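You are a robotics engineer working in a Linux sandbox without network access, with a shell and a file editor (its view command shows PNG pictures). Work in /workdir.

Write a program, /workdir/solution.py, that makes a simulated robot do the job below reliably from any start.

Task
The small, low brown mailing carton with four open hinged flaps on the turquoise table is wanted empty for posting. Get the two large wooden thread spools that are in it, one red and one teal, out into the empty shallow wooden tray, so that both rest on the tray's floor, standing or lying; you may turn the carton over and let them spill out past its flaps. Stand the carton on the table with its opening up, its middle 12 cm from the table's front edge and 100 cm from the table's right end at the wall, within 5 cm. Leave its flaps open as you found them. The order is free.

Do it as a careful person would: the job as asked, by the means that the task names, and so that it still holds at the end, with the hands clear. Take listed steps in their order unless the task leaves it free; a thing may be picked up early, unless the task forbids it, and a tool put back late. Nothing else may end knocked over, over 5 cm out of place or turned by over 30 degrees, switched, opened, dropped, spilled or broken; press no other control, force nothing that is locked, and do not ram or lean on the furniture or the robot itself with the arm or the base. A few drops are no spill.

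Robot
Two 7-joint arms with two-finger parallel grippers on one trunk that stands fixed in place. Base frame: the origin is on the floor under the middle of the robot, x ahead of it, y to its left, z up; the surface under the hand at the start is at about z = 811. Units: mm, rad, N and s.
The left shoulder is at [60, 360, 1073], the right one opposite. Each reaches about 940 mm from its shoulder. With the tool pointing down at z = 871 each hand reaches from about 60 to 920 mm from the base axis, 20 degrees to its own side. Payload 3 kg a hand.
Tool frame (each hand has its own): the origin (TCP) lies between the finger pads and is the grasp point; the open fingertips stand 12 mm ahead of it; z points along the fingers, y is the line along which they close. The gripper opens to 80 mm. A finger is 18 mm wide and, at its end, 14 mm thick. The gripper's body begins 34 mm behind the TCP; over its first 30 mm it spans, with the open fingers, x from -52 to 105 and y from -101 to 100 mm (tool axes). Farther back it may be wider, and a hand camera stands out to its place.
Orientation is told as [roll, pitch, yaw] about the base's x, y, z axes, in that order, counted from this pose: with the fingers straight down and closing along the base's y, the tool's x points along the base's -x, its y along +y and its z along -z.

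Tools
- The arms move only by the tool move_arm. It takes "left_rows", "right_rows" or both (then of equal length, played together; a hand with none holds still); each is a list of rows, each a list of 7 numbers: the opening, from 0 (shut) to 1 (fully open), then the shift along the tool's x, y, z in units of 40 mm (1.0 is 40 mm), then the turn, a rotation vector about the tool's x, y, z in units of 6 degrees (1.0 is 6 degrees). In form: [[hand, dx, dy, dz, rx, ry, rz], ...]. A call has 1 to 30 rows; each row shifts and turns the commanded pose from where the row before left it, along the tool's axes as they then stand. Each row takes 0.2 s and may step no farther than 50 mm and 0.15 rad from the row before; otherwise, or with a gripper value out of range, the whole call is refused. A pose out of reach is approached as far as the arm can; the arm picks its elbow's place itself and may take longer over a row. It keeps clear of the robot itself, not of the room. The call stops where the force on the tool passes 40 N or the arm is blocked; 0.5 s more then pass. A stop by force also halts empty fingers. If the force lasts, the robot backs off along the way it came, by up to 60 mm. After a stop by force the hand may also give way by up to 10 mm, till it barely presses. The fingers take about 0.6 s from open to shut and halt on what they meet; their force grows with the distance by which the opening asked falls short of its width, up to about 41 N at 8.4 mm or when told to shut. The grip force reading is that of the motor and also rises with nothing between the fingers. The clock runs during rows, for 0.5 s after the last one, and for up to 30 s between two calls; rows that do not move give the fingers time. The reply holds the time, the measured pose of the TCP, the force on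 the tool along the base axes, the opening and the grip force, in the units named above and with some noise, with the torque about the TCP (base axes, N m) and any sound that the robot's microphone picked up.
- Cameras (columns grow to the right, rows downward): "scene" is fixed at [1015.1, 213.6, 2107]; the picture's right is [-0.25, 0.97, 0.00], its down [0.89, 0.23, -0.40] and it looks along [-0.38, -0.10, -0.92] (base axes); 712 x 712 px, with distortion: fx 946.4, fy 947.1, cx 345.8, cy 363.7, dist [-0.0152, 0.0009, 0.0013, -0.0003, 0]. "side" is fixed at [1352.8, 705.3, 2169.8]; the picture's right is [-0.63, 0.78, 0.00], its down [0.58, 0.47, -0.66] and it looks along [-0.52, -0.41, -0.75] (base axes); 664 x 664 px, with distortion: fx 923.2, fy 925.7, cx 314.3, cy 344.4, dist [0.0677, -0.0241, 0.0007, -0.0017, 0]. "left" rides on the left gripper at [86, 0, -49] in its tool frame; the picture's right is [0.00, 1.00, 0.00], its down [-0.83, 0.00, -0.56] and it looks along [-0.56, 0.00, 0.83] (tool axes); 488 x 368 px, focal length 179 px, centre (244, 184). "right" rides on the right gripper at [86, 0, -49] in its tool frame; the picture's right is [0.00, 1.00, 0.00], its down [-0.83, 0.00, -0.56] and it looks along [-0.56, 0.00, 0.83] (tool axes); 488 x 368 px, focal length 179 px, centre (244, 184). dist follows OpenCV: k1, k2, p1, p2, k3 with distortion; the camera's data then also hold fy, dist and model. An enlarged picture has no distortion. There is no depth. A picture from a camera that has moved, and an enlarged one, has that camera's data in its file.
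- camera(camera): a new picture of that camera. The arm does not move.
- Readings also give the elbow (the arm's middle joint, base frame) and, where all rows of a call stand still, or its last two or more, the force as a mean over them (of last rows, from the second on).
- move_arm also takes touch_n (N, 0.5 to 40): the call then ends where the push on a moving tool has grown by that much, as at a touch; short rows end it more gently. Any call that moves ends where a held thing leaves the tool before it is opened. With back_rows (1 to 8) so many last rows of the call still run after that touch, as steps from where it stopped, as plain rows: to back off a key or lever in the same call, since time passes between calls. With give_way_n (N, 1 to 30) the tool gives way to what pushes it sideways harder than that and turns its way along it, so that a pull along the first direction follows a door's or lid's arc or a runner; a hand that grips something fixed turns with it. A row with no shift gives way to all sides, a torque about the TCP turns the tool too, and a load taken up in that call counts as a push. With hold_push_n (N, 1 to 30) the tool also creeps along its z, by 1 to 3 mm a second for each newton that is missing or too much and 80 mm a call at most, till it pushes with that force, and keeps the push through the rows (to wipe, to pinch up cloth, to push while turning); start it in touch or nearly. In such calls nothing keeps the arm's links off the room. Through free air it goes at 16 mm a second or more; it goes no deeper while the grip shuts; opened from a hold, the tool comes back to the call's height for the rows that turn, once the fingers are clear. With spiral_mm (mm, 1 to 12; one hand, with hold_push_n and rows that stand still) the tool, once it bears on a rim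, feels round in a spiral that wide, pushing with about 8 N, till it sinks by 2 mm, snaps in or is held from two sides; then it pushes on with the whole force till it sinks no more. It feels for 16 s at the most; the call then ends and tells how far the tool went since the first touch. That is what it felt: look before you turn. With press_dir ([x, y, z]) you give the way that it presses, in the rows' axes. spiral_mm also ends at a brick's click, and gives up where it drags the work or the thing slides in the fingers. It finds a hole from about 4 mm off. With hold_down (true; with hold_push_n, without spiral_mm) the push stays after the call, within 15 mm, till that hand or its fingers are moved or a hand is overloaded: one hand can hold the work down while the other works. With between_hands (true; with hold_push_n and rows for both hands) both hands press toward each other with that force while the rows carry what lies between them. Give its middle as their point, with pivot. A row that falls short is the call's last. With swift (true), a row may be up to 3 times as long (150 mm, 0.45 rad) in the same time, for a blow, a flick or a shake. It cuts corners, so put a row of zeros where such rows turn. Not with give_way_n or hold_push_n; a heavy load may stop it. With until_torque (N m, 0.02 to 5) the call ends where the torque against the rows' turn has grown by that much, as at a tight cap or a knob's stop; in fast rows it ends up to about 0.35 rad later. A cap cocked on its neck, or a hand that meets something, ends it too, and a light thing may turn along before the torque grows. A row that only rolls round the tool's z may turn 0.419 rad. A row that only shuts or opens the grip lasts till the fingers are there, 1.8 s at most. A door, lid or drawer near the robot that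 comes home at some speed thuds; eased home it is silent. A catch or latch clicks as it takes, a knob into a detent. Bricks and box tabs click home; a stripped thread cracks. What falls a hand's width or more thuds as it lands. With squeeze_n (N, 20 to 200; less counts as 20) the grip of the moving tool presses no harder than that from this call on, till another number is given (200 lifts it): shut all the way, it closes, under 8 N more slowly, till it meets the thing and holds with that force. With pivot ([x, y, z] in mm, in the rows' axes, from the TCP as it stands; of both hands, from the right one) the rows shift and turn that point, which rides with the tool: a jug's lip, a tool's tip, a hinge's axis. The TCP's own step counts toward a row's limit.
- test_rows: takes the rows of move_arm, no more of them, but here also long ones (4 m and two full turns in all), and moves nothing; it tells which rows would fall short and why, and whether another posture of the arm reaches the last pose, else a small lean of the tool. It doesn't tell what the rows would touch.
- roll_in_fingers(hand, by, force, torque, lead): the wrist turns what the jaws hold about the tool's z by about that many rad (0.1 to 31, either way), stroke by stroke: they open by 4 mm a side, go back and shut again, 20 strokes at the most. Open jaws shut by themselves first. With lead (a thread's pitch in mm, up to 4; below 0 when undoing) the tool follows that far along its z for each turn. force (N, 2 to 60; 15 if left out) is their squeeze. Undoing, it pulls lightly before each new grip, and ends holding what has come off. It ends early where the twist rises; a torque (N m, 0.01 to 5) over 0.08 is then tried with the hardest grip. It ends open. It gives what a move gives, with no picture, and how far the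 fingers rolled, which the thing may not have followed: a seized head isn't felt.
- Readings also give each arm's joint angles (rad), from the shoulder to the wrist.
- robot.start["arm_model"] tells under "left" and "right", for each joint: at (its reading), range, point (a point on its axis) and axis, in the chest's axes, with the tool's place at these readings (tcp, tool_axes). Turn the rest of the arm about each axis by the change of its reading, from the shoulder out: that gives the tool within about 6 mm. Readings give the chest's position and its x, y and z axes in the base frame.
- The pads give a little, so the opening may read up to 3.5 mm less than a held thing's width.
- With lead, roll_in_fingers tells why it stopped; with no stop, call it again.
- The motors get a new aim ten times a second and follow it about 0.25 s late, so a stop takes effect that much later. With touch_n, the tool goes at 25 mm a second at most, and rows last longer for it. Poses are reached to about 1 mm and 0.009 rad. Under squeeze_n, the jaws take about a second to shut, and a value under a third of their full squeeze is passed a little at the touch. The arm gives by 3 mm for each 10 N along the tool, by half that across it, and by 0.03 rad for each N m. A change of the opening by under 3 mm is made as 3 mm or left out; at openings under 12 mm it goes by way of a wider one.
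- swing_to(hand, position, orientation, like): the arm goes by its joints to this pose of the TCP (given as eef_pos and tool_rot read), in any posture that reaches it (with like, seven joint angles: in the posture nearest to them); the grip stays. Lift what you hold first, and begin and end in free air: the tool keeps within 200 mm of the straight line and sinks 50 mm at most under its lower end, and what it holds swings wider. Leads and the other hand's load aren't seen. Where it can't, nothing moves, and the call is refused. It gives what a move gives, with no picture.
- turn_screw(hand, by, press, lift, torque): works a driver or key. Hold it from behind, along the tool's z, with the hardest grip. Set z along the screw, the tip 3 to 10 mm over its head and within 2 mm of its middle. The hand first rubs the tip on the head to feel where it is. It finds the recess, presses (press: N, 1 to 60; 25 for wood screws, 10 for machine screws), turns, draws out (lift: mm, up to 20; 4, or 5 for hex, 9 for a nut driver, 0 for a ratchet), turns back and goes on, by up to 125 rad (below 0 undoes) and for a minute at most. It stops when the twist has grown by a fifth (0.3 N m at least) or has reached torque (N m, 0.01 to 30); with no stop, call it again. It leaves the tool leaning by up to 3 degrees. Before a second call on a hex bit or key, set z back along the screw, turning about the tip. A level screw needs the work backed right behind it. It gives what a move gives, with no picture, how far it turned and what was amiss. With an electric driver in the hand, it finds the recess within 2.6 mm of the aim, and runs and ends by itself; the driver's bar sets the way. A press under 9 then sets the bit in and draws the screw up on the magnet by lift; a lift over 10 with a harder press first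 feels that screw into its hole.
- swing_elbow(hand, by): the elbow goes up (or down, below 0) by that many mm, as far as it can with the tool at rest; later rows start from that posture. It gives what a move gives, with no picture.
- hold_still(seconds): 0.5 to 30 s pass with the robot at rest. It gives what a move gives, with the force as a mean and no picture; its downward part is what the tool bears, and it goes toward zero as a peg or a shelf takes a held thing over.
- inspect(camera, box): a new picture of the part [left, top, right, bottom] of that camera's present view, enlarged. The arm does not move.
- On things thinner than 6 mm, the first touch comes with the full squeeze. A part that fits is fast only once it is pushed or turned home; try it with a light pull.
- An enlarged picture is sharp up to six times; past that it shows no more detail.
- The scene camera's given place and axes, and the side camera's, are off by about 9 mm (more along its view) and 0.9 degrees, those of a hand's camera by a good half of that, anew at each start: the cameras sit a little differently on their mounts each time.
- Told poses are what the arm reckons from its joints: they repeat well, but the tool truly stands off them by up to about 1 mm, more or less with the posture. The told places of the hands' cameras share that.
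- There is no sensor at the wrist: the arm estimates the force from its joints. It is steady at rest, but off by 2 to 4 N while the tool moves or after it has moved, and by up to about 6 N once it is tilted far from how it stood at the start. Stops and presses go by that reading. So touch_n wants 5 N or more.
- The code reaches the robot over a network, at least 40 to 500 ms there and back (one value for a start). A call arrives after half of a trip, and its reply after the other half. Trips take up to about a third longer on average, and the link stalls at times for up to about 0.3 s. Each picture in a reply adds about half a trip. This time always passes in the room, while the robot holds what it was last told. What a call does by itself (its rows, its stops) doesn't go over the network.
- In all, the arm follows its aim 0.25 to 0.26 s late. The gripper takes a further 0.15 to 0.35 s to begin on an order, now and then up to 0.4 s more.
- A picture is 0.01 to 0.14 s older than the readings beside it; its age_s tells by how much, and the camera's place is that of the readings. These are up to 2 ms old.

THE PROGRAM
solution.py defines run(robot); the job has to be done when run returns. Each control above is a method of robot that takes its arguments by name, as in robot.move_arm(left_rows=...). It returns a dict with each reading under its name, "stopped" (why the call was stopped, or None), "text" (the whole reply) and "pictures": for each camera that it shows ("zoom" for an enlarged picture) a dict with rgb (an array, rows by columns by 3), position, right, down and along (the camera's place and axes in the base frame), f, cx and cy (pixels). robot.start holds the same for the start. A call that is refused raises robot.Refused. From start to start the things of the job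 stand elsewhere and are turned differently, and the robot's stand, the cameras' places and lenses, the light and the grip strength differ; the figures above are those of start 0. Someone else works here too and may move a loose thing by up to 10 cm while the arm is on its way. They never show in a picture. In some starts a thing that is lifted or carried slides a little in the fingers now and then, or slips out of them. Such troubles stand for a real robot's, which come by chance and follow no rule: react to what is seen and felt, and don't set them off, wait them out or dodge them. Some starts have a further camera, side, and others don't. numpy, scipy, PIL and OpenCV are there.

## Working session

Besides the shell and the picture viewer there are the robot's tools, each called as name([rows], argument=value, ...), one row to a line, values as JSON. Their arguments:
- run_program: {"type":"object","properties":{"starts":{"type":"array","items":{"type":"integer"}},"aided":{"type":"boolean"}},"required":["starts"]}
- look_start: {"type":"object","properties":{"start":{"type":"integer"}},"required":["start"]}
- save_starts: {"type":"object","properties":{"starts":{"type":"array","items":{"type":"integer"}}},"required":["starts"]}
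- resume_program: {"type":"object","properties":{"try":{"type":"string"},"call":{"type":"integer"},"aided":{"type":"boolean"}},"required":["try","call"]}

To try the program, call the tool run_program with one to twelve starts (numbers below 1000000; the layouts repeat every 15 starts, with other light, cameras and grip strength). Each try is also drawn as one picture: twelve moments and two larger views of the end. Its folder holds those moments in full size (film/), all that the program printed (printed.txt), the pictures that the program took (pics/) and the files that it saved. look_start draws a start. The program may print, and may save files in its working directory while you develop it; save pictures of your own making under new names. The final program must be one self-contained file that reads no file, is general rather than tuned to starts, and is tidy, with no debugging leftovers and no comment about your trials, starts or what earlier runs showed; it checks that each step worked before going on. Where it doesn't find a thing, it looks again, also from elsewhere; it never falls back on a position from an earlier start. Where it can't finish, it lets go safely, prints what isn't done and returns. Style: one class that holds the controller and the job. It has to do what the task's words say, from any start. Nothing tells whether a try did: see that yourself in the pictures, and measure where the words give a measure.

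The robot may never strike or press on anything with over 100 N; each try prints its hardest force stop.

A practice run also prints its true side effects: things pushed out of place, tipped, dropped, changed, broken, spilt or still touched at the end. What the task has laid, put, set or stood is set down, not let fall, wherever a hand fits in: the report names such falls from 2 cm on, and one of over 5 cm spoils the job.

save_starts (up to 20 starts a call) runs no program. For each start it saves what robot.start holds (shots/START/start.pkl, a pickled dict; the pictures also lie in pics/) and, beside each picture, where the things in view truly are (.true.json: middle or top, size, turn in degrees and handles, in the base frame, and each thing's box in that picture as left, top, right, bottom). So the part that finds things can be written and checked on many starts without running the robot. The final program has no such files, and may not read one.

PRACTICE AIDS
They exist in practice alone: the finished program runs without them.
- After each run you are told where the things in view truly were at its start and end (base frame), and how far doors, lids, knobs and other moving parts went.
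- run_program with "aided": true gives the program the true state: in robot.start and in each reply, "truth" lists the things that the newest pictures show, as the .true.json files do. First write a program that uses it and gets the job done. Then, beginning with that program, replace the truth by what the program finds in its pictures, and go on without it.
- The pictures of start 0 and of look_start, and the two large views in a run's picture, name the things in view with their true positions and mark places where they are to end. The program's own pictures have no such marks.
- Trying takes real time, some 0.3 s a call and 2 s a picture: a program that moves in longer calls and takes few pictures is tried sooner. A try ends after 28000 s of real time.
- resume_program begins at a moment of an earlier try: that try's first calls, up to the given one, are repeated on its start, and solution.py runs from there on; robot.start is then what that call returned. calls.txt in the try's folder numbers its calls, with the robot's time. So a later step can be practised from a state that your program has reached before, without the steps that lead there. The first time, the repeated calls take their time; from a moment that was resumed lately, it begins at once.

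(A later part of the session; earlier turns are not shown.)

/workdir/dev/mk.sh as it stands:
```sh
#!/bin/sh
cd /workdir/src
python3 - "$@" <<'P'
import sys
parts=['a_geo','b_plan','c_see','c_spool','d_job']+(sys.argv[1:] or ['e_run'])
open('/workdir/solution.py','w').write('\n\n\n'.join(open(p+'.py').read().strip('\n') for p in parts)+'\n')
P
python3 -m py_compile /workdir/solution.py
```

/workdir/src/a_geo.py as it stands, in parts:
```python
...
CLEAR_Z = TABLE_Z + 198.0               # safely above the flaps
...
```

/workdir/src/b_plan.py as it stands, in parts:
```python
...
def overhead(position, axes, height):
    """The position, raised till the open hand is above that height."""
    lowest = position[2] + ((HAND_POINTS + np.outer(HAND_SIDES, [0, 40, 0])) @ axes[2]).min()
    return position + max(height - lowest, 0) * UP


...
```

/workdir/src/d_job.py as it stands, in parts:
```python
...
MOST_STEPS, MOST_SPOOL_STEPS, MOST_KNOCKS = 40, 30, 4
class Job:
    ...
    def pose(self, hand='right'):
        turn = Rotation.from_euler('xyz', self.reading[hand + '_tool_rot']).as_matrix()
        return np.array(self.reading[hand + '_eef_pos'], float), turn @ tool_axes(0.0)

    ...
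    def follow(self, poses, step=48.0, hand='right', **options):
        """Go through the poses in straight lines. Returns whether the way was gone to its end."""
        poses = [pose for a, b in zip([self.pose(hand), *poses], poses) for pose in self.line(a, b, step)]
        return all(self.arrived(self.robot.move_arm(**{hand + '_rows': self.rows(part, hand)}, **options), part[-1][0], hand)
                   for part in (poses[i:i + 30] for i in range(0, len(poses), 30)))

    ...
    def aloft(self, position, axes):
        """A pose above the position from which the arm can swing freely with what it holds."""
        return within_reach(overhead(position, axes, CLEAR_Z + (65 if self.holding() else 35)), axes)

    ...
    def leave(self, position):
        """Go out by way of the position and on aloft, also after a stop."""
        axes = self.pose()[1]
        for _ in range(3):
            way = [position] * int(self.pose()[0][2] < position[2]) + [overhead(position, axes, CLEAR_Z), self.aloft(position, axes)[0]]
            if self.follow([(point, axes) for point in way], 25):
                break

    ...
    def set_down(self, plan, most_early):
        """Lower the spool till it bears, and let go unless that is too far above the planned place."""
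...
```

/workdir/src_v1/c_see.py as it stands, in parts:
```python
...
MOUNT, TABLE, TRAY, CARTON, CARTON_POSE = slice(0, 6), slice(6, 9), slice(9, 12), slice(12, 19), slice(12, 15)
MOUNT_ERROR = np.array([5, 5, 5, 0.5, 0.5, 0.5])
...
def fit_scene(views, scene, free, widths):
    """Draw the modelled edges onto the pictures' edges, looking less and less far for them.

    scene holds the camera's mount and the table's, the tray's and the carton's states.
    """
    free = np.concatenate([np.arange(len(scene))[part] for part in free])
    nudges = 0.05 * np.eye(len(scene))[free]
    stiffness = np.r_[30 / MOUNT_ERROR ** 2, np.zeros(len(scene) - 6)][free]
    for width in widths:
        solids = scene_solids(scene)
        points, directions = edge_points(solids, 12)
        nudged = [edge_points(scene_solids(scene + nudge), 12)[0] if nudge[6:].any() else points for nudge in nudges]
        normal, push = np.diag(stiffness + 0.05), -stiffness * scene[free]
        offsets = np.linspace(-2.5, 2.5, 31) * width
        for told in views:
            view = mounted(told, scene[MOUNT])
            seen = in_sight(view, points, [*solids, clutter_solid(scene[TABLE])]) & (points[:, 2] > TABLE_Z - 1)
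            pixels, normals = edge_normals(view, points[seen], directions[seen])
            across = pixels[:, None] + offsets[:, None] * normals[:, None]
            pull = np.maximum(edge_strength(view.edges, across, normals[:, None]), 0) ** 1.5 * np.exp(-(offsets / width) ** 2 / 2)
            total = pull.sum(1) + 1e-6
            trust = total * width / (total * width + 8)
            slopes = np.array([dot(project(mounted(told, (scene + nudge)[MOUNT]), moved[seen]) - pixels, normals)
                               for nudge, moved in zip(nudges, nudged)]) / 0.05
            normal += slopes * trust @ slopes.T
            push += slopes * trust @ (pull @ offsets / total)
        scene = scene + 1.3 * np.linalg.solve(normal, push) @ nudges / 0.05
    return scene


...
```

```bash
cd /workdir && cat src/d_job.py src/e_run.py
```

```text
PARKED = np.array([330.0, 560.0, 1220.0])                   # the left hand, out of the way
SURVEY_SPOTS = [[(520, -400), (520, 30)], [(440, -330), (440, 170)], [(580, -430), (580, -50)]]
SURVEY_Z, LOOK_Z = TABLE_Z + 390.0, TABLE_Z + 270.0
PLACE_TOLERANCE, FLAP_TOLERANCE = 20.0, 8.0
LEAST_SUPPORT = 0.55                                        # of a thing's edges in the pictures
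MOST_STEPS, MOST_SPOOL_STEPS, MOST_KNOCKS = 40, 30, 4


class Job:
    """Looks, takes the next step that is due, and looks again, till nothing is left to do."""

    def __init__(self, robot):
        self.robot = robot
        self.reading = robot.start
        self.opening = {hand: min(robot.start[hand + '_width'], 80.0) for hand in ('left', 'right')}
        self.rng = np.random.default_rng(0)
        self.scene = np.zeros(CARTON.stop)
        self.mount, self.table, self.tray, self.carton = (self.scene[part] for part in (MOUNT, TABLE, TRAY, CARTON))
        self.flaps_found = None
        self.spools = []
        self.grasp = None               # the last spool taken, and the plan by which it was
        self.stalls = 0                 # tries at the spools since one of them last moved
        self.knocks = 0                 # moves that were stopped by something in the way
        self.spare_turns = [25.0, -25.0, -25.0]

    # Moving

    def pose(self, hand='right'):
        turn = Rotation.from_euler('xyz', self.reading[hand + '_tool_rot']).as_matrix()
        return np.array(self.reading[hand + '_eef_pos'], float), turn @ tool_axes(0.0)

    def rows(self, poses, hand='right'):
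        poses = [self.pose(hand), *poses]
        return [[self.opening[hand] / 80, *map(float, (b - a) @ old / 40),
                 *map(float, Rotation.from_matrix(old.T @ new).as_rotvec(degrees=True) / 6)]
                for (a, old), (b, new) in zip(poses, poses[1:])]

    @staticmethod
    def line(start, end, step):
        turn = Rotation.from_matrix(start[1].T @ end[1]).as_rotvec()
        count = int(np.ceil(max(np.linalg.norm(end[0] - start[0]) / step, np.linalg.norm(turn) / 0.14, 1)))
        return [(start[0] + (end[0] - start[0]) * s, start[1] @ Rotation.from_rotvec(s * turn).as_matrix())
                for s in np.arange(1, count + 1) / count]

    def arrived(self, reading, position, hand='right'):
        """Take in a move's reply, and tell whether it got there."""
        self.reading = reading
        stop = reading['stopped'] or ''
        self.knocks += 'blocked' in stop or 'limit' in stop
        return not stop and np.linalg.norm(self.pose(hand)[0] - position) < 8

    def follow(self, poses, step=48.0, hand='right', **options):
        """Go through the poses in straight lines. Returns whether the way was gone to its end."""
        poses = [pose for a, b in zip([self.pose(hand), *poses], poses) for pose in self.line(a, b, step)]
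        return all(self.arrived(self.robot.move_arm(**{hand + '_rows': self.rows(part, hand)}, **options), part[-1][0], hand)
                   for part in (poses[i:i + 30] for i in range(0, len(poses), 30)))

    def move(self, position, step=48.0, **options):
        return self.follow([(position, self.pose()[1])], step, **options)

    def aloft(self, position, axes):
        """A pose above the position from which the arm can swing freely with what it holds."""
        return within_reach(overhead(position, axes, CLEAR_Z + (65 if self.holding() else 35)), axes)

    def swing(self, position, axes):
        """Go from one pose aloft to another."""
        turn = Rotation.from_matrix(axes @ tool_axes(0.0).T).as_euler('xyz')
        joints = np.radians(arm_posture(position, axes).joints)
        reading = self.robot.swing_to(hand='right', position=position.tolist(), orientation=turn.tolist(), like=joints.tolist())
        return self.arrived(reading, position)

    def grip(self, opening):
        """Set the jaws and return the width that they come to."""
        self.opening['right'] = float(opening)
        self.follow([self.pose()])
        return self.reading['right_width']

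    def holding(self):
        return self.opening['right'] == 0 and self.reading['right_width'] > 25

    def approach(self, plan, short_by):
        """Come from aloft along the plan's way, and stop so many mm before its end."""
        if not self.holding():
            self.opening['right'] = float(plan.opening)
        begin = plan.position + plan.way
        way_in = overhead(begin, plan.axes, CLEAR_Z), begin, plan.position + short_by * unit(plan.way)
        return self.swing(*self.aloft(begin, plan.axes)) and self.follow([(position, plan.axes) for position in way_in], 25)

    def leave(self, position):
        """Go out by way of the position and on aloft, also after a stop."""
        axes = self.pose()[1]
        for _ in range(3):
            way = [position] * int(self.pose()[0][2] < position[2]) + [overhead(position, axes, CLEAR_Z), self.aloft(position, axes)[0]]
            if self.follow([(point, axes) for point in way], 25):
                break

    # Looking

    def picture(self):
        position, axes = self.pose()
        hand = hand_solids(position, axes, self.reading['right_width'])
        if self.holding():
            hand.append((position + 18 * axes[:, 2], axes, np.full(3, 40.0)))
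        return make_view(self.robot.camera(camera='right')['pictures']['right'], hand)

    def view_from(self, position, axes):
        if not self.holding() and self.opening['right'] < 60:
            self.grip(80)
        self.swing(*within_reach(position, axes, 20))
        return self.picture()

    def views_round(self, place, yaws, z=LOOK_Z):
        """Pictures of a place from several sides, beginning with the yaw that is nearest."""
        backward = wrap(tool_angles(self.pose()[1])[0] - np.mean(yaws)) > 0
        return [self.view_from(np.array([*place[:2], z]) - 30 * heading(yaw), tool_axes(yaw)) for yaw in yaws[::-1 if backward else 1]]

    def close_views(self):
        """The views of the tray and those of the carton."""
        stops = [(self.tray, (0.0, 150.0)), (self.carton, (-35.0, 85.0, 205.0))]
        order = sorted(range(2), key=lambda i: np.linalg.norm(stops[i][0][:2] - self.pose()[0][:2]))
        views = {i: self.views_round(*stops[i]) for i in order}
        return views[0], views[1]

    def mounted(self, views):
        return [mounted(view, self.mount) for view in views]

    def support(self, views, solids):
        return edge_support(self.mounted(views), solids, scene_solids(self.scene))

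    def match(self, tray_views, carton_views, step):
        self.tray[:] = match_nearby(self.mounted(tray_views), self.tray, tray_solids(np.zeros(3)), step)
        self.carton[:3] = match_nearby(self.mounted(carton_views), self.carton, carton_solids([0, 0, 0, *self.carton[3:]]), step)

    def settle_fit(self, tray_views, carton_views, more_views, free):
        """Finish fitting the scene, flaps included. Returns whether the pictures bear it out."""
        views = tray_views + carton_views + more_views
        self.carton[:] = scan_flaps(self.mounted(views), self.scene, 85.0 if self.flaps_found is None else 10.0)
        self.match(tray_views, carton_views, 1.5)
        self.scene[:] = fit_scene(views, self.scene, free, [2, 2, 1.5, 1.5, 1.2, 1.2])
        return min(self.support(tray_views, tray_solids(self.tray)),
                   self.support(carton_views, carton_solids(self.carton))) > LEAST_SUPPORT

    def survey(self):
        """Find the table, the tray and the carton from high up, and where the camera truly sits."""
        for spots in SURVEY_SPOTS:
            wide = [self.view_from(np.array([*spot, SURVEY_Z]), tool_axes(0.0, 0.0, 15.0)) for spot in spots]
            table = find_table(self.mounted(wide))
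            if table is None:
                continue
            self.table[:] = table
            self.tray[:], self.carton[:] = find_tray_and_carton(self.mounted(wide), table)
            self.scene[:] = fit_scene(wide, self.scene, [TABLE, TRAY, CARTON_POSE], [6, 5, 4, 3, 2])
            tray_views, carton_views = self.close_views()
            self.scene[:] = fit_scene(wide + tray_views + carton_views, self.scene, [MOUNT, TABLE, TRAY, CARTON_POSE],
                                      [8, 6, 6, 5, 4, 3, 3, 2])
            if self.settle_fit(tray_views, carton_views, wide, [MOUNT, TABLE, TRAY, CARTON]):
                self.locate_spools(tray_views + carton_views)
                return True
            self.mount[:] = 0
        return False

    def look(self):
        """Find everything again near where it last was, or else afresh."""
        tray_views, carton_views = self.close_views()
        self.match(tray_views, carton_views, 8.0)
        self.scene[:] = fit_scene(tray_views + carton_views, self.scene, [TRAY, CARTON_POSE], [6, 5, 4, 3, 2])
        if not self.settle_fit(tray_views, carton_views, [], [TRAY, CARTON]):
            return self.survey()
        self.locate_spools(tray_views + carton_views)
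        return True

    def locate_spools(self, views):
        """Find the spools; while one is missing, look from more sides and then along the table."""
        colours = {RED, TEAL} - ({self.grasp[0].colour} if self.holding() else set())
        views = [with_odds(view, self.scene) for view in views]
        between = (self.tray + self.carton[:3]) / 2
        side = spin(self.table[2]) @ [0, 230, 0]
        further = [[(self.carton, (25.0, 145.0)), (between, (-10.0, 170.0))],
                   [(foot(self.tray) - 0.8 * side, (-60.0, 90.0)), (foot(self.carton) + side, (-40.0, 100.0))]]
        self.spools = find_spools(views, self.scene, colours, self.rng)
        while len(self.spools) < len(colours) and further:
            views += [with_odds(view, self.scene) for stop in further.pop(0) for view in self.views_round(*stop)]
            self.spools = find_spools(views, self.scene, colours, self.rng)

    def spool_still_there(self, spool):
        seen = refine_spool([with_odds(self.picture(), self.scene)], spool, True, self.rng)
        return seen.outline < 4 or (np.linalg.norm(seen.centre - spool.centre) < 5 and seen.sharpness > 0.3)

    def still_there(self, solids):
        return self.support([self.picture()], solids) > 0.3

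    # The state of the job

    def in_carton(self, spool):
        return (np.abs(in_frame(self.carton, spool.centre)) < [*CARTON_HALF, CARTON_HEIGHT]).all()

    def in_tray(self, spool):
        return (np.abs(in_frame(self.tray, spool.centre)) < [*TRAY_HALF, TRAY_FLOOR + SPOOL_HALF + 6]).all()

    def others(self, spool):
        return [other for other in self.spools if other.colour != spool.colour]

    def surroundings(self):
        return [clutter_solid(self.table), wall_solid(self.table), *tray_solids(self.tray)]

    def obstacles(self, spool, give):
        """What the hand keeps off on its way to a spool, if it may push the flaps back by give."""
        carton = self.carton.copy()
        carton[3:] = np.maximum(carton[3:], np.minimum(self.flaps_found + give, 170) * (give > 0))
        return [table_solids(self.table)[0], *self.surroundings(),
                *(funnel_solids(carton) if self.in_carton(spool) else carton_solids(self.carton))]

    def misplacement(self):
        return np.linalg.norm(in_frame(self.table, foot(self.carton))[:2] - [FROM_EDGE, FROM_END])

    def undone(self):
        faults = ['the %s spool is not seen in the tray' % name for colour, name in ((RED, 'red'), (TEAL, 'teal'))
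                  if not any(spool.colour == colour and self.in_tray(spool) for spool in self.spools)]
        if self.misplacement() > 2 * PLACE_TOLERANCE:
            faults.append('the carton is %.0f mm from its place' % self.misplacement())
        if np.abs(self.carton[3:] - self.flaps_found).max() > FLAP_TOLERANCE:
            faults.append('a flap does not stand as it was found')
        return faults

    @staticmethod
    def choose(plans, least_gap):
        return next((plan for plan in plans if plan.gap >= least_gap), None)

    # The steps. Each returns whether it found something to try; the next look tells how it went.

    def fetch(self, spools, give, least_gap):
        """Pinch the spool that is easiest to take, and bring it to the tray."""
        options = []
        for spool in spools:
            plan = self.choose(plan_grasp(spool, self.others(spool), self.obstacles(spool, give), self.rng), least_gap)
            if plan:
                options.append((spool, plan))
        if not options:
            return False
        spool, plan = self.grasp = min(options, key=lambda option: option[1].cost)
        if self.approach(plan, 45) and self.spool_still_there(spool) and self.move(plan.position, touch_n=7):
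            if self.grip(0) < 25:
                self.grip(plan.opening)
        self.leave(plan.position + plan.way)
        if self.holding():
            self.deliver()
        return True

    def deliver(self):
        spool, grasp = self.grasp
        solids = [solid for solid in self.surroundings() if solid[0][2] + solid[2][2] > TABLE_Z + 20] + carton_solids(self.carton)
        plan = self.choose(plan_setting(spool, grasp, self.tray, self.others(spool), solids, self.rng), 5)
        if plan is None:
            self.put_back()
        elif self.approach(plan, 100) and self.still_there(tray_solids(self.tray)):
            self.set_down(plan, 28)
        elif self.pose()[0][2] < plan.position[2] + plan.way[2] - 10:
            self.leave(plan.position + plan.way)
        return True

    def set_down(self, plan, most_early):
        """Lower the spool till it bears, and let go unless that is too far above the planned place."""
        if self.move(plan.position + 30 * UP, touch_n=8):
            for force in (5, 8):
                if self.pose()[0][2] > plan.position[2] + 4 and self.holding():
                    self.move(plan.position - 14 * UP, touch_n=force)
        position = self.pose()[0]
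        if position[2] < plan.position[2] + most_early:
            self.grip(plan.opening)
        self.leave(position + plan.way)

    def put_back(self):
        plan = self.grasp[1]
        self.approach(plan, 60)
        self.set_down(plan, np.inf)

    def rake(self, spools, give, least_gap):
        """Draw a spool that the jaws cannot get at toward the carton's middle with one fingertip."""
        for spool in spools:
            shift = (foot(self.carton) - spool.centre) * [1, 1, 0]
            if np.linalg.norm(shift) < 12:
                continue
            plan = self.choose(plan_rake(spool, shift, self.others(spool), self.obstacles(spool, give), self.rng), least_gap)
            if plan is None:
                continue
            if (self.approach(plan, 35) and self.spool_still_there(spool) and self.move(plan.position, touch_n=8)
                    and not self.move(plan.position - 2 * HOVER * UP, touch_n=5)):
                self.move(self.pose()[0] + plan.stroke, 2.5, hold_push_n=10, press_dir=(-UP @ plan.axes).tolist())
                self.move(self.pose()[0] + HOVER * UP)
            self.leave(plan.position + plan.way)
            return True
        return False

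    def lead_flap(self, path, flaps, skews, opening):
        """Take one of the flaps between the fingers and go through the carton's states with it."""
        loose = [spool for spool in self.spools if not self.in_carton(spool)]
        plan = self.choose(plan_flap_holds(path, flaps, skews, self.surroundings(), loose), 5)
        if plan is None:
            return False
        if self.approach(plan, 70) and self.still_there(carton_solids(self.carton)) and self.move(plan.position, touch_n=7):
            if self.grip(opening) > 1.5:
                self.follow(plan.poses[1:])
                self.carton[:] = path[np.argmin([np.linalg.norm(position - self.pose()[0]) for position, _ in plan.poses])]
            self.grip(plan.opening)
        position, axes = self.pose()
        self.leave(position + axes @ (plan.way @ plan.axes))
        return True

    def slide_carton(self, place, turn=0.0):
        """Slide the carton by an upright flap to a place that is given in the table's frame."""
        goal = [*(foot(self.table) + spin(self.table[2]) @ [*place, 0])[:2], self.carton[2] + turn]
        loose = [spool for spool in self.spools if not self.in_carton(spool)]
        path = plan_slide(self.carton.copy(), goal, self.table, self.surroundings(), loose)
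        return path is not None and self.lead_flap(path, np.flatnonzero(np.abs(self.carton[3:] - 90) < 50), [0], 0)

    def bring_near(self, turn=0.0):
        """Give the arm an easier reach into the carton: close to the table's edge and to the tray."""
        here = in_frame(self.table, foot(self.carton))[:2]
        carton, tray = (in_frame(self.table, edge_points(solids, 12)[0])[:, 1] for solids in (
            carton_solids(self.carton + turn * np.eye(7)[2]), tray_solids(self.tray)))
        room = carton.min() - tray.max() - 5
        place = np.array([80.0, here[1] - (room if turn else max(room, 0))])
        return bool(turn or np.linalg.norm(place - here) > 40) and self.slide_carton(place, turn)

    def restore_flap(self, only_inward=False):
        changes = self.flaps_found - self.carton[3:]
        for k in np.flatnonzero((changes if only_inward else np.abs(changes)) > FLAP_TOLERANCE):
            for share in (1, 0.5):
                path = np.linspace(self.carton, self.carton + np.eye(7)[3 + k] * share * (changes[k] + 2 * np.sign(changes[k])), 9)
                if self.lead_flap(path, [k], [0, -15, 15], 13):
                    return True
        return False

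    def place_carton(self):
        """A carton that lies across the table is kept a little short of the things behind it."""
        short = 12 * abs(heading(self.carton[2] - self.table[2])[1])
        return self.misplacement() > PLACE_TOLERANCE and any(
            self.slide_carton([FROM_EDGE - short - x, FROM_END - y]) for x, y in ((0, 0), (3, 12), (15, 25)))

    def empty_carton(self):
        waiting = [spool for spool in self.spools if not self.in_tray(spool)]
        inside = [spool for spool in waiting if self.in_carton(spool)]
        if not waiting:
            return False
        if self.restore_flap(only_inward=True):
            return True
        for give, least_gap in ((0, 2.5), (15, 2.0), (35, 0.0), (35, -2.0))[self.stalls // 2:]:
            if self.fetch(waiting, give, max(least_gap, 2.0)) or (inside and self.bring_near()) or self.rake(inside, give, least_gap):
                return True
        while inside and self.spare_turns:
            if self.bring_near(self.spare_turns.pop(0)):
                self.stalls = 0
                return True
        return False

    def work(self):
        """Do the job and return what is left undone."""
        self.follow([(PARKED, tool_axes(0.0))], hand='left')
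        if not self.survey():
            return ['the tray and the carton were not found']
        self.flaps_found = self.carton[3:].copy()
        for step in range(MOST_STEPS):
            if self.knocks >= MOST_KNOCKS:
                break
            before = self.spools
            if not ((self.holding() and self.deliver()) or (step < MOST_SPOOL_STEPS and self.empty_carton())
                    or self.restore_flap() or self.place_carton()):
                break
            if not self.look():
                return ['the tray or the carton was lost from sight']
            moved = any(np.linalg.norm(a.centre - b.centre) > 6 for a in before for b in self.spools if a.colour == b.colour)
            self.stalls = 0 if moved else self.stalls + 1
        return self.undone()

    def run(self):
        try:
            undone = self.work()
        except self.robot.Refused as refusal:
            undone = ['the robot refused a call: %s' % refusal]
        if self.holding():
            self.put_back()
        print('Not done: %s.' % '; '.join(undone) if undone else 'Done.')
def run(robot):
    Job(robot).run()
```

```bash
cd /workdir && cat src/x_log.py src/x_t1.py dev/rep.py dev/core.py dev/t5.py dev/t7.py; ls runs | tail -30
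```

```text
import pickle, time
np.set_printoptions(precision=1, suppress=True, linewidth=200)
_log = open('log.txt', 'w')
def note(*a): print(*a, file=_log, flush=True)
def named(truth, name): return [t for t in truth or [] if t['name'] == name]


class Logged(Job):
    seen = None
    shots = []
    flaps = {}

    def arrived(self, reading, position, hand='right'):
        ok = super().arrived(reading, position, hand)
        p, R = self.pose(hand)
        r = self.reading
        q = np.degrees(r['right_joint angles']); e = np.array(r['right_elbow']) - SHOULDER
        note('    go', hand[0], p, tool_angles(R).round(), 'err', p - position, 'w', r[hand + '_width'], 'F', r[hand + '_contact_force'], 't', r['clock'],
             'dq %.0f' % np.abs(q - arm_posture(*self.pose()).joints)[4:].max(), 'q3 %.0f ey %.0f' % (q[2], e[1]),
             (r['stopped'] or '')[:90], 'THUD' if 'thud' in r['text'] else '', 'SHORT' if not ok and not r['stopped'] else '')
        s = self.state(r)
        if s != self.seen and r.get('truth'): note('        truth', s); self.seen = s
        return ok

    def state(self, r):
        T = r.get('truth')
        out = [t['centre'] + [t['yaw'], t['tilt']] for t in named(T, 'large wooden thread spool')]
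        out += ['C'] + [t['centre'] + [t['yaw'], t['tilt']] for t in named(T, 'mailing carton')]
        out += [round(t['now']) for n in ('front', 'right', 'back', 'left') for t in named(T, 'mailing carton %s flap' % n)]
        return str(out + ['T'] + [t['top'][:2] for t in named(T, 'wool tray') if 'top' in t]).replace('.0', '')

    def picture(self):
        cam = self.robot.camera
        class R:
            def __getattr__(s, n): return getattr(real, n)
            def camera(s, **k):
                r = cam(**k); self.shots.append(dict(shot=r['pictures']['right'], truth=r.get('truth'), scene=self.scene.copy(), t=self.reading['clock'])); return r
        real, self.robot = self.robot, R()
        v = super().picture()
        self.robot = real
        self.shots[-1]['hand'] = v.hand
        return v

    def support(self, views, solids):
        s = super().support(views, solids); note('  support %.2f' % s, 'tray' if len(solids) == 5 else 'carton', len(views), 'shot', len(self.shots) - 1); return s

    def locate_spools(self, views):
        n = len(self.shots) - len(views)
        super().locate_spools(views)
        T = sum([s['truth'] or [] for s in self.shots[n:]], [])
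        for s in self.shots[n:]: s['look'] = (n, self.scene.copy())
        c = named(T, 'mailing carton')
        note('LOOK', n, len(self.shots) - n, 'tray', self.tray, 'carton', self.carton, 'err', np.r_[self.carton[:2] - c[-1]['centre'][:2]] if c else '')
        for s in self.spools:
            t = min(named(T, 'large wooden thread spool'), key=lambda t: np.linalg.norm(s.centre - t['centre']), default=None)
            note('  spool', 'RT'[s.colour], 'tray' if self.in_tray(s) else in_frame(self.carton, s.centre), np.round(s.axis @ spin(self.carton[2]), 2).tolist(),
                 'c %.1f s %.2f' % (s.by_colour, s.sharpness), *(('err', s.centre - t['centre'], 'tilt', t['tilt']) if t else ()))

    def spool_still_there(self, spool):
        global refine_spool
        real = refine_spool
        def spy(*a):
            s = real(*a); note('  last look shift', s.centre - spool.centre, 'c %.1f s %.2f outline %.1f' % (s.by_colour, s.sharpness, s.outline), 'shot', len(self.shots) - 1); return s
        refine_spool = spy
        ok = super().spool_still_there(spool)
        refine_spool = real
        if not ok: note('  MOVED')
        return ok

    def choose(self, plans, least_gap):
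        plan = super().choose(plans, least_gap)
        kind = 'none' if not plans else 'flap' if hasattr(plans[0], 'poses') else 'rake' if hasattr(plans[0], 'stroke') else 'set' if hasattr(plans[0], 'centre') else 'grasp'
        note('  plan', kind, least_gap, np.array([p.gap for p in plans[:4]]), *(('->', [p is plan for p in plans].index(True), plan.position, tool_angles(plan.axes), round(plan.opening), 'cost %.1f' % plan.cost, getattr(plan, 'stroke', '')) if plan else ('NO',)))
        return plan

    def approach(self, plan, short_by):
        note('ACT', 'flap' if hasattr(plan, 'poses') else 'rake' if hasattr(plan, 'stroke') else 'set' if hasattr(plan, 'centre') else 'grasp', plan.position, tool_angles(plan.axes), 'gap %.1f' % plan.gap)
        return super().approach(plan, short_by)

    def finish(self):
        note('END', self.undone(), 'miss %.1f' % self.misplacement(), 't', self.reading['clock'], 'pics', len(self.shots))
        pickle.dump(self.shots, open('saved.pkl', 'wb'))
def run(robot):
    j = Logged(robot)
    try:
        j.run()
    finally:
        j.finish()
import sys, glob, re
for d in sys.argv[1:]:
  for f in sorted(glob.glob('/workdir/runs/%s*/log.txt' % d)):
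    L = open(f).read().splitlines()
    acts = []
    for l in L:
        if l.startswith('ACT'): acts.append(l.split()[1] + '(%s)' % l.split()[-1])
        elif 'MOVED' in l: acts.append('MOVED')
        elif 'left the tool' in l: acts.append('SLIP')
        elif 'SHORT' in l: acts.append('SHORT')
        elif 'THUD' in l: acts.append('THUD')
        elif 'stopped' in l and 'as much as was asked' not in l: acts.append('STOP')
    sup = [float(l.split()[1]) for l in L if l.startswith('  support') and l.split()[3] != '1']
    one = [float(l.split()[1]) for l in L if l.startswith('  support') and l.split()[3] == '1']
    errs = [max(map(abs, map(float, re.search(r'err \[(.*?)\]', l).group(1).split()))) for l in L if l.startswith('  spool') and 'err' in l]
    looks = [l for l in L if l.startswith('LOOK')]
    fl = [re.search(r'carton \[(.*?)\]', l).group(1).split()[3:] for l in (looks[0], looks[-1])] if looks else ''
    print(f.split('/')[-2], ' '.join(acts), '| sup', min(sup, default=0), min(one, default=0), 'sperr', max(errs, default=0), '/'.join(' '.join('%.0f' % float(x) for x in f) for f in fl), '|', L[-1][:150])
import sys, pickle, numpy as np
exec(''.join(open('/workdir/src/%s.py' % p).read() + '\n' for p in ['a_geo','b_plan','c_see','c_spool','d_job']))
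np.set_printoptions(precision=1, suppress=True, linewidth=200)
def load(d):
    S = pickle.load(open('/workdir/runs/%s/saved.pkl' % d, 'rb'))
    return S, [make_view(s['shot'], s['hand']) for s in S]
def draw(view, scene, spools=(), z=2):
    v = mounted(view, scene[MOUNT])
    im = cv2.resize(np.uint8(v.rgb), None, fx=z, fy=z, interpolation=cv2.INTER_CUBIC)
    solids = scene_solids(scene)
    pts, _ = edge_points(solids, 6)
    for p in project(v, pts[in_sight(v, pts, solids)]):
        cv2.circle(im, tuple(int(round(x)) for x in (p + .5) * z - .5), 1, (0, 0, 255), -1)
    for s in spools:
        a = unit(np.cross(s.axis, [0.3, 0.5, 0.2])); b = np.cross(s.axis, a)
        t = np.radians(np.arange(0, 360, 15))[:, None]
        for e in (-28, 28):
            for p in project(v, s.centre + e * s.axis + 19 * (np.cos(t) * a + np.sin(t) * b)):
                cv2.circle(im, tuple(int(round(x)) for x in (p + .5) * z - .5), 1, (0, 255, 0), -1)
    return im
def sheet(ims, cols=2, name='v'):
    while len(ims) % cols: ims.append(0 * ims[0])
    cv2.imwrite('/workdir/view/%s.png' % name, np.vstack([np.hstack(ims[i:i + cols]) for i in range(0, len(ims), cols)])[..., ::-1])
exec(open('/workdir/dev/core.py').read())
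for d in ['017_start10', '017_start12', '017_start2']:
    S, V = load(d)
    n = S[-1]['look'][0]; scene = S[-1]['look'][1].copy(); print(d, scene[15:])
    scene[18] = 110
    views = V[n:]
    scene[CARTON] = scan_flaps([mounted(v, scene[MOUNT]) for v in views], scene, 10); print('  scan', scene[15:])
    print('  fit', fit_scene(views, scene, [TRAY, CARTON], [2, 2, 1.5, 1.5, 1.2, 1.2])[15:])
exec(open('/workdir/dev/core.py').read())
S, V = load(sys.argv[1])
idx = eval(sys.argv[2])
sheet([draw(V[i], S[i]['look'][1] if 'look' in S[i] else S[i]['scene'], z=float(sys.argv[3]) if len(sys.argv) > 3 else 1) for i in idx], int(sys.argv[4]) if len(sys.argv) > 4 else 3)
010_start5
010_start6
010_start7
010_start8
011_start7
012_start7
013_start7
014_start0
014_start1
014_start2
014_start3
014_start5
014_start8
015_start0
015_start7
016_start0
016_start1
016_start4
016_start5
017_start10
017_start11
017_start12
017_start13
017_start14
017_start2
017_start3
017_start6
017_start8
017_start9
018_start13
```

```bash
cd /workdir && python3 - <<'E'
p='src/c_see.py'
s=open(p).read()
s=s.replace("""    stiffness = np.r_[30 / MOUNT_ERROR ** 2, np.zeros(len(scene) - 6)][free]
""","""    expected = np.r_[np.zeros(MOUNT.stop), scene[MOUNT.stop:]]
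    stiffness = np.r_[30 / MOUNT_ERROR ** 2, np.zeros(9), np.full(4, 6.0)][free]
""")
s=s.replace("normal, push = np.diag(stiffness + 0.05), -stiffness * scene[free]","normal, push = np.diag(stiffness + 0.05), stiffness * (expected - scene)[free]")
open(p,'w').write(s)
E
time python3 dev/t5.py
```

```text
017_start10 [164.8 110.1 110.9 117.4]
  scan [164.8 110.1 110.9 110. ]
  fit [164.7 110.2 110.9 110.5]
017_start12 [164.9 108.4 110.6 119.8]
  scan [164.9 108.4 110.6 110. ]
  fit [164.9 108.8 110.6 111.2]
017_start2 [164.3 108.5 112.3 115.9]
  scan [164.3 108.5 112.3 110. ]
  fit [164.2 108.6 112.4 110.6]
real	0m7.155s
user	0m6.589s
sys	0m0.446s
```

```bash
cd /workdir && python3 - <<'E'
p='src/d_job.py'
s=open(p).read()
old=s[s.index("    def leave(self, position):"):s.index("    # Looking")]
new='''    def leave(self, position):
        """Go aloft, by way of the position unless the hand is past it; go on after a stop."""
        for _ in range(3):
            here, axes = self.pose()
            out = position if here[2] < position[2] else here
            if self.follow([(point, axes) for point in (out, overhead(out, axes, CLEAR_Z), self.aloft(out, axes)[0])], 25):
                break

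'''
s=s.replace(old,new)
s=s.replace("""            self.set_down(plan, 28)
        elif self.pose()[0][2] < plan.position[2] + plan.way[2] - 10:
""","""            self.set_down(plan, MOST_SAG)
        else:
""")
s=s.replace("""MOST_STEPS, MOST""","""MOST_SAG = 42.0                                             # how far a spool may have slid in the jaws
MOST_STEPS, MOST""")
open(p,'w').write(s)
E
dev/mk.sh x_log x_t1
```

```text
(no output)
```

run_program(starts=[13,4], aided=true)

```text
start 13: the program ran to its end; ended at 177 s after 80 calls; force stops 0; side effects: none; picture: runs/019_start13/film.png
truly, at the start (base frame, mm): large wooden thread spool middle [688.0, 60.0, 843.0], turned -90.0 degrees; wool tray top [665.0, -270.0, 816.0], turned -90.0 degrees; large wooden thread spool middle [632.0, 60.0, 843.0], turned -90.0 degrees; mailing carton middle [660.0, 60.0, 859.0], turned -90.0 degrees; turquoise table top top [890.0, -100.0, 811.0], turned -90.0 degrees; mailing carton left flap middle [660.0, 194.0, 943.0], turned to 110.0 degrees (shut 0.0, open 170.0); mailing carton right flap middle [660.0, -75.0, 943.0], turned to 110.0 degrees (shut 0.0, open 170.0); mailing carton front flap middle [534.0, 60.0, 919.0], turned to 165.2 degrees (shut 0.0, open 170.0); wool tray middle [665.0, -270.0, 836.0], turned -90.0 degrees; cream sewing machine start button middle [845.0, 382.0, 1011.0], slid to -0.0 (shut 0.0, open 4.0); small plastic thread spool middle [890.0, 225.0, 1072.0], turned -11.0 degrees; cream sewing machine pattern dial middle [829.0, 142.0, 991.0], turned to 0.0 degrees (shut 0.0, open 90.0); cream sewing machine foot lifter middle [848.0, 415.0, 986.0], turned to 0.0 degrees (shut 0.0, open 55.0); mailing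 carton back flap middle [760.0, 60.0, 948.0], turned to 110.0 degrees (shut 0.0, open 170.0); white carton front flap middle [875.0, -346.0, 1042.0], turned to 62.0 degrees (shut 0.0, open 170.0); ovenware carton front flap middle [759.0, 626.0, 1079.0], turned to -0.0 degrees (shut 0.0, open 170.0)
truly, at the end (base frame, mm): large wooden thread spool middle [649.0, -352.0, 844.0], turned -125.0 degrees; wool tray top [665.0, -270.0, 816.0], turned -90.0 degrees; large wooden thread spool middle [662.0, -269.0, 844.0], turned -89.0 degrees; mailing carton middle [658.0, 204.0, 859.0], turned -90.0 degrees; turquoise table top top [890.0, -100.0, 811.0], turned -90.0 degrees; white carton front flap middle [875.0, -346.0, 1042.0], turned to 62.0 degrees (shut 0.0, open 170.0); wool tray middle [665.0, -270.0, 836.0], turned -90.0 degrees; white carton left flap middle [965.0, -257.0, 984.0], turned to -0.0 degrees (shut 0.0, open 170.0); mailing carton right flap middle [658.0, 69.0, 943.0], turned to 110.8 degrees (shut 0.0, open 170.0); quilt block middle [848.0, -132.0, 813.0], turned -86.0 degrees; notions card middle [917.0, -346.0, 818.0], turned -90.0 degrees; white carton middle [967.0, -344.0, 899.0], turned -89.0 degrees; notions card middle [920.0, -428.0, 818.0], turned -90.0 degrees; rolled tape measure middle [825.0, -545.0, 820.0], turned -90.0 degrees; white carton right flap middle [970.0, -530.0, 1028.0], turned to 132.0 degrees (shut 0.0, open 170.0); quilt block middle [850.0, -10.0, 813.0], turned -90.0 degrees
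truly, parts that move: mailing carton left flap turns from 0 (shut) to 170 (open) degrees: 110 at the start, 110 to 110 on the way, 110 at the end; mailing carton right flap turns from 0 (shut) to 170 (open) degrees: 110 at the start, 109.5 to 110.8 on the way, 110.8 at the end; mailing carton front flap turns from 0 (shut) to 170 (open) degrees: 165.2 at the start, 165.2 to 165.4 on the way, 165.4 at the end; cream sewing machine start button slides from 0 (shut) to 4 (open) mm: -0 at the start, -0 to -0 on the way, -0 at the end; cream sewing machine pattern dial turns from 0 (shut) to 90 (open) degrees: 0 at the start, 0 to 0 on the way, 0 at the end; cream sewing machine foot lifter turns from 0 (shut) to 55 (open) degrees: 0 at the start, 0 to 0 on the way, 0 at the end; mailing carton back flap turns from 0 (shut) to 170 (open) degrees: 110 at the start, 110 to 110 on the way, 110 at the end; white carton front flap turns from 0 (shut) to 170 (open) degrees: 62 at the start, 62 to 62 on the way, 62 at the end
Done.

start 4: the program ran to its end; ended at 191 s after 80 calls; force stops 0; side effects: none; picture: runs/019_start4/film.png
truly, at the start (base frame, mm): large wooden thread spool middle [688.0, 160.0, 843.0], turned -90.0 degrees; wool tray top [665.0, -170.0, 816.0], turned -90.0 degrees; large wooden thread spool middle [632.0, 160.0, 843.0], turned -90.0 degrees; mailing carton middle [660.0, 160.0, 859.0], turned -90.0 degrees; turquoise table top top [890.0, 0.0, 811.0], turned -90.0 degrees; mailing carton front flap middle [534.0, 160.0, 919.0], turned to 165.2 degrees (shut 0.0, open 170.0); mailing carton left flap middle [660.0, 294.0, 943.0], turned to 110.0 degrees (shut 0.0, open 170.0); mailing carton right flap middle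 [660.0, 25.0, 943.0], turned to 110.0 degrees (shut 0.0, open 170.0); white carton front flap middle [875.0, -246.0, 1042.0], turned to 62.0 degrees (shut 0.0, open 170.0); mailing carton back flap middle [760.0, 160.0, 948.0], turned to 110.0 degrees (shut 0.0, open 170.0); wool tray middle [665.0, -170.0, 836.0], turned -90.0 degrees; cream sewing machine pattern dial middle [829.0, 242.0, 991.0], turned to 0.0 degrees (shut 0.0, open 90.0); white carton left flap middle [965.0, -157.0, 984.0], turned to -0.0 degrees (shut 0.0, open 170.0); cream sewing machine stitch length dial middle [829.0, 242.0, 916.0], turned to 90.0 degrees (shut 0.0, open 180.0); cream sewing machine power switch middle [801.0, 215.0, 837.0], turned to -0.0 degrees (shut 0.0, open 40.0); quilt block middle [848.0, -32.0, 813.0], turned -86.0 degrees
truly, at the end (base frame, mm): large wooden thread spool middle [666.0, -165.0, 844.0], turned -125.0 degrees; wool tray top [665.0, -170.0, 816.0], turned -90.0 degrees; large wooden thread spool middle [611.0, -103.0, 844.0], turned -120.0 degrees; mailing carton middle [656.0, 307.0, 859.0], turned -90.0 degrees; turquoise table top top [890.0, 0.0, 811.0], turned -90.0 degrees; white carton front flap middle [875.0, -246.0, 1042.0], turned to 62.0 degrees (shut 0.0, open 170.0); wool tray middle [665.0, -170.0, 836.0], turned -90.0 degrees; white carton left flap middle [965.0, -157.0, 984.0], turned to -0.0 degrees (shut 0.0, open 170.0); mailing carton right flap middle [657.0, 172.0, 943.0], turned to 110.0 degrees (shut 0.0, open 170.0); quilt block middle [848.0, -32.0, 813.0], turned -86.0 degrees; white carton middle [967.0, -244.0, 899.0], turned -89.0 degrees; rolled tape measure middle [825.0, -445.0, 820.0], turned -90.0 degrees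; white carton right flap middle [970.0, -430.0, 1028.0], turned to 132.0 degrees (shut 0.0, open 170.0); quilt block middle [850.0, 90.0, 813.0], turned -90.0 degrees; wound bobbin middle [940.0, 0.0, 817.0], turned -90.0 degrees; mailing carton front flap middle [530.0, 306.0, 919.0], turned to 165.3 degrees (shut 0.0, open 170.0)
truly, parts that move: mailing carton front flap turns from 0 (shut) to 170 (open) degrees: 165.2 at the start, 165.2 to 165.3 on the way, 165.3 at the end; mailing carton left flap turns from 0 (shut) to 170 (open) degrees: 110 at the start, 110 to 110 on the way, 110 at the end; mailing carton right flap turns from 0 (shut) to 170 (open) degrees: 110 at the start, 109.9 to 110 on the way, 110 at the end; white carton front flap turns from 0 (shut) to 170 (open) degrees: 62 at the start, 62 to 62 on the way, 62 at the end; mailing carton back flap turns from 0 (shut) to 170 (open) degrees: 110 at the start, 110 to 110 on the way, 110 at the end; cream sewing machine pattern dial turns from 0 (shut) to 90 (open) degrees: 0 at the start, 0 to 0 on the way, 0 at the end; white carton left flap turns from 0 (shut) to 170 (open) degrees: -0 at the start, -0 to -0 on the way, -0 at the end; cream sewing machine stitch length dial turns from 0 (shut) to 180 (open) degrees: 90 at the start, 90 to 90 on the way, 90 at the end
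Done.
```

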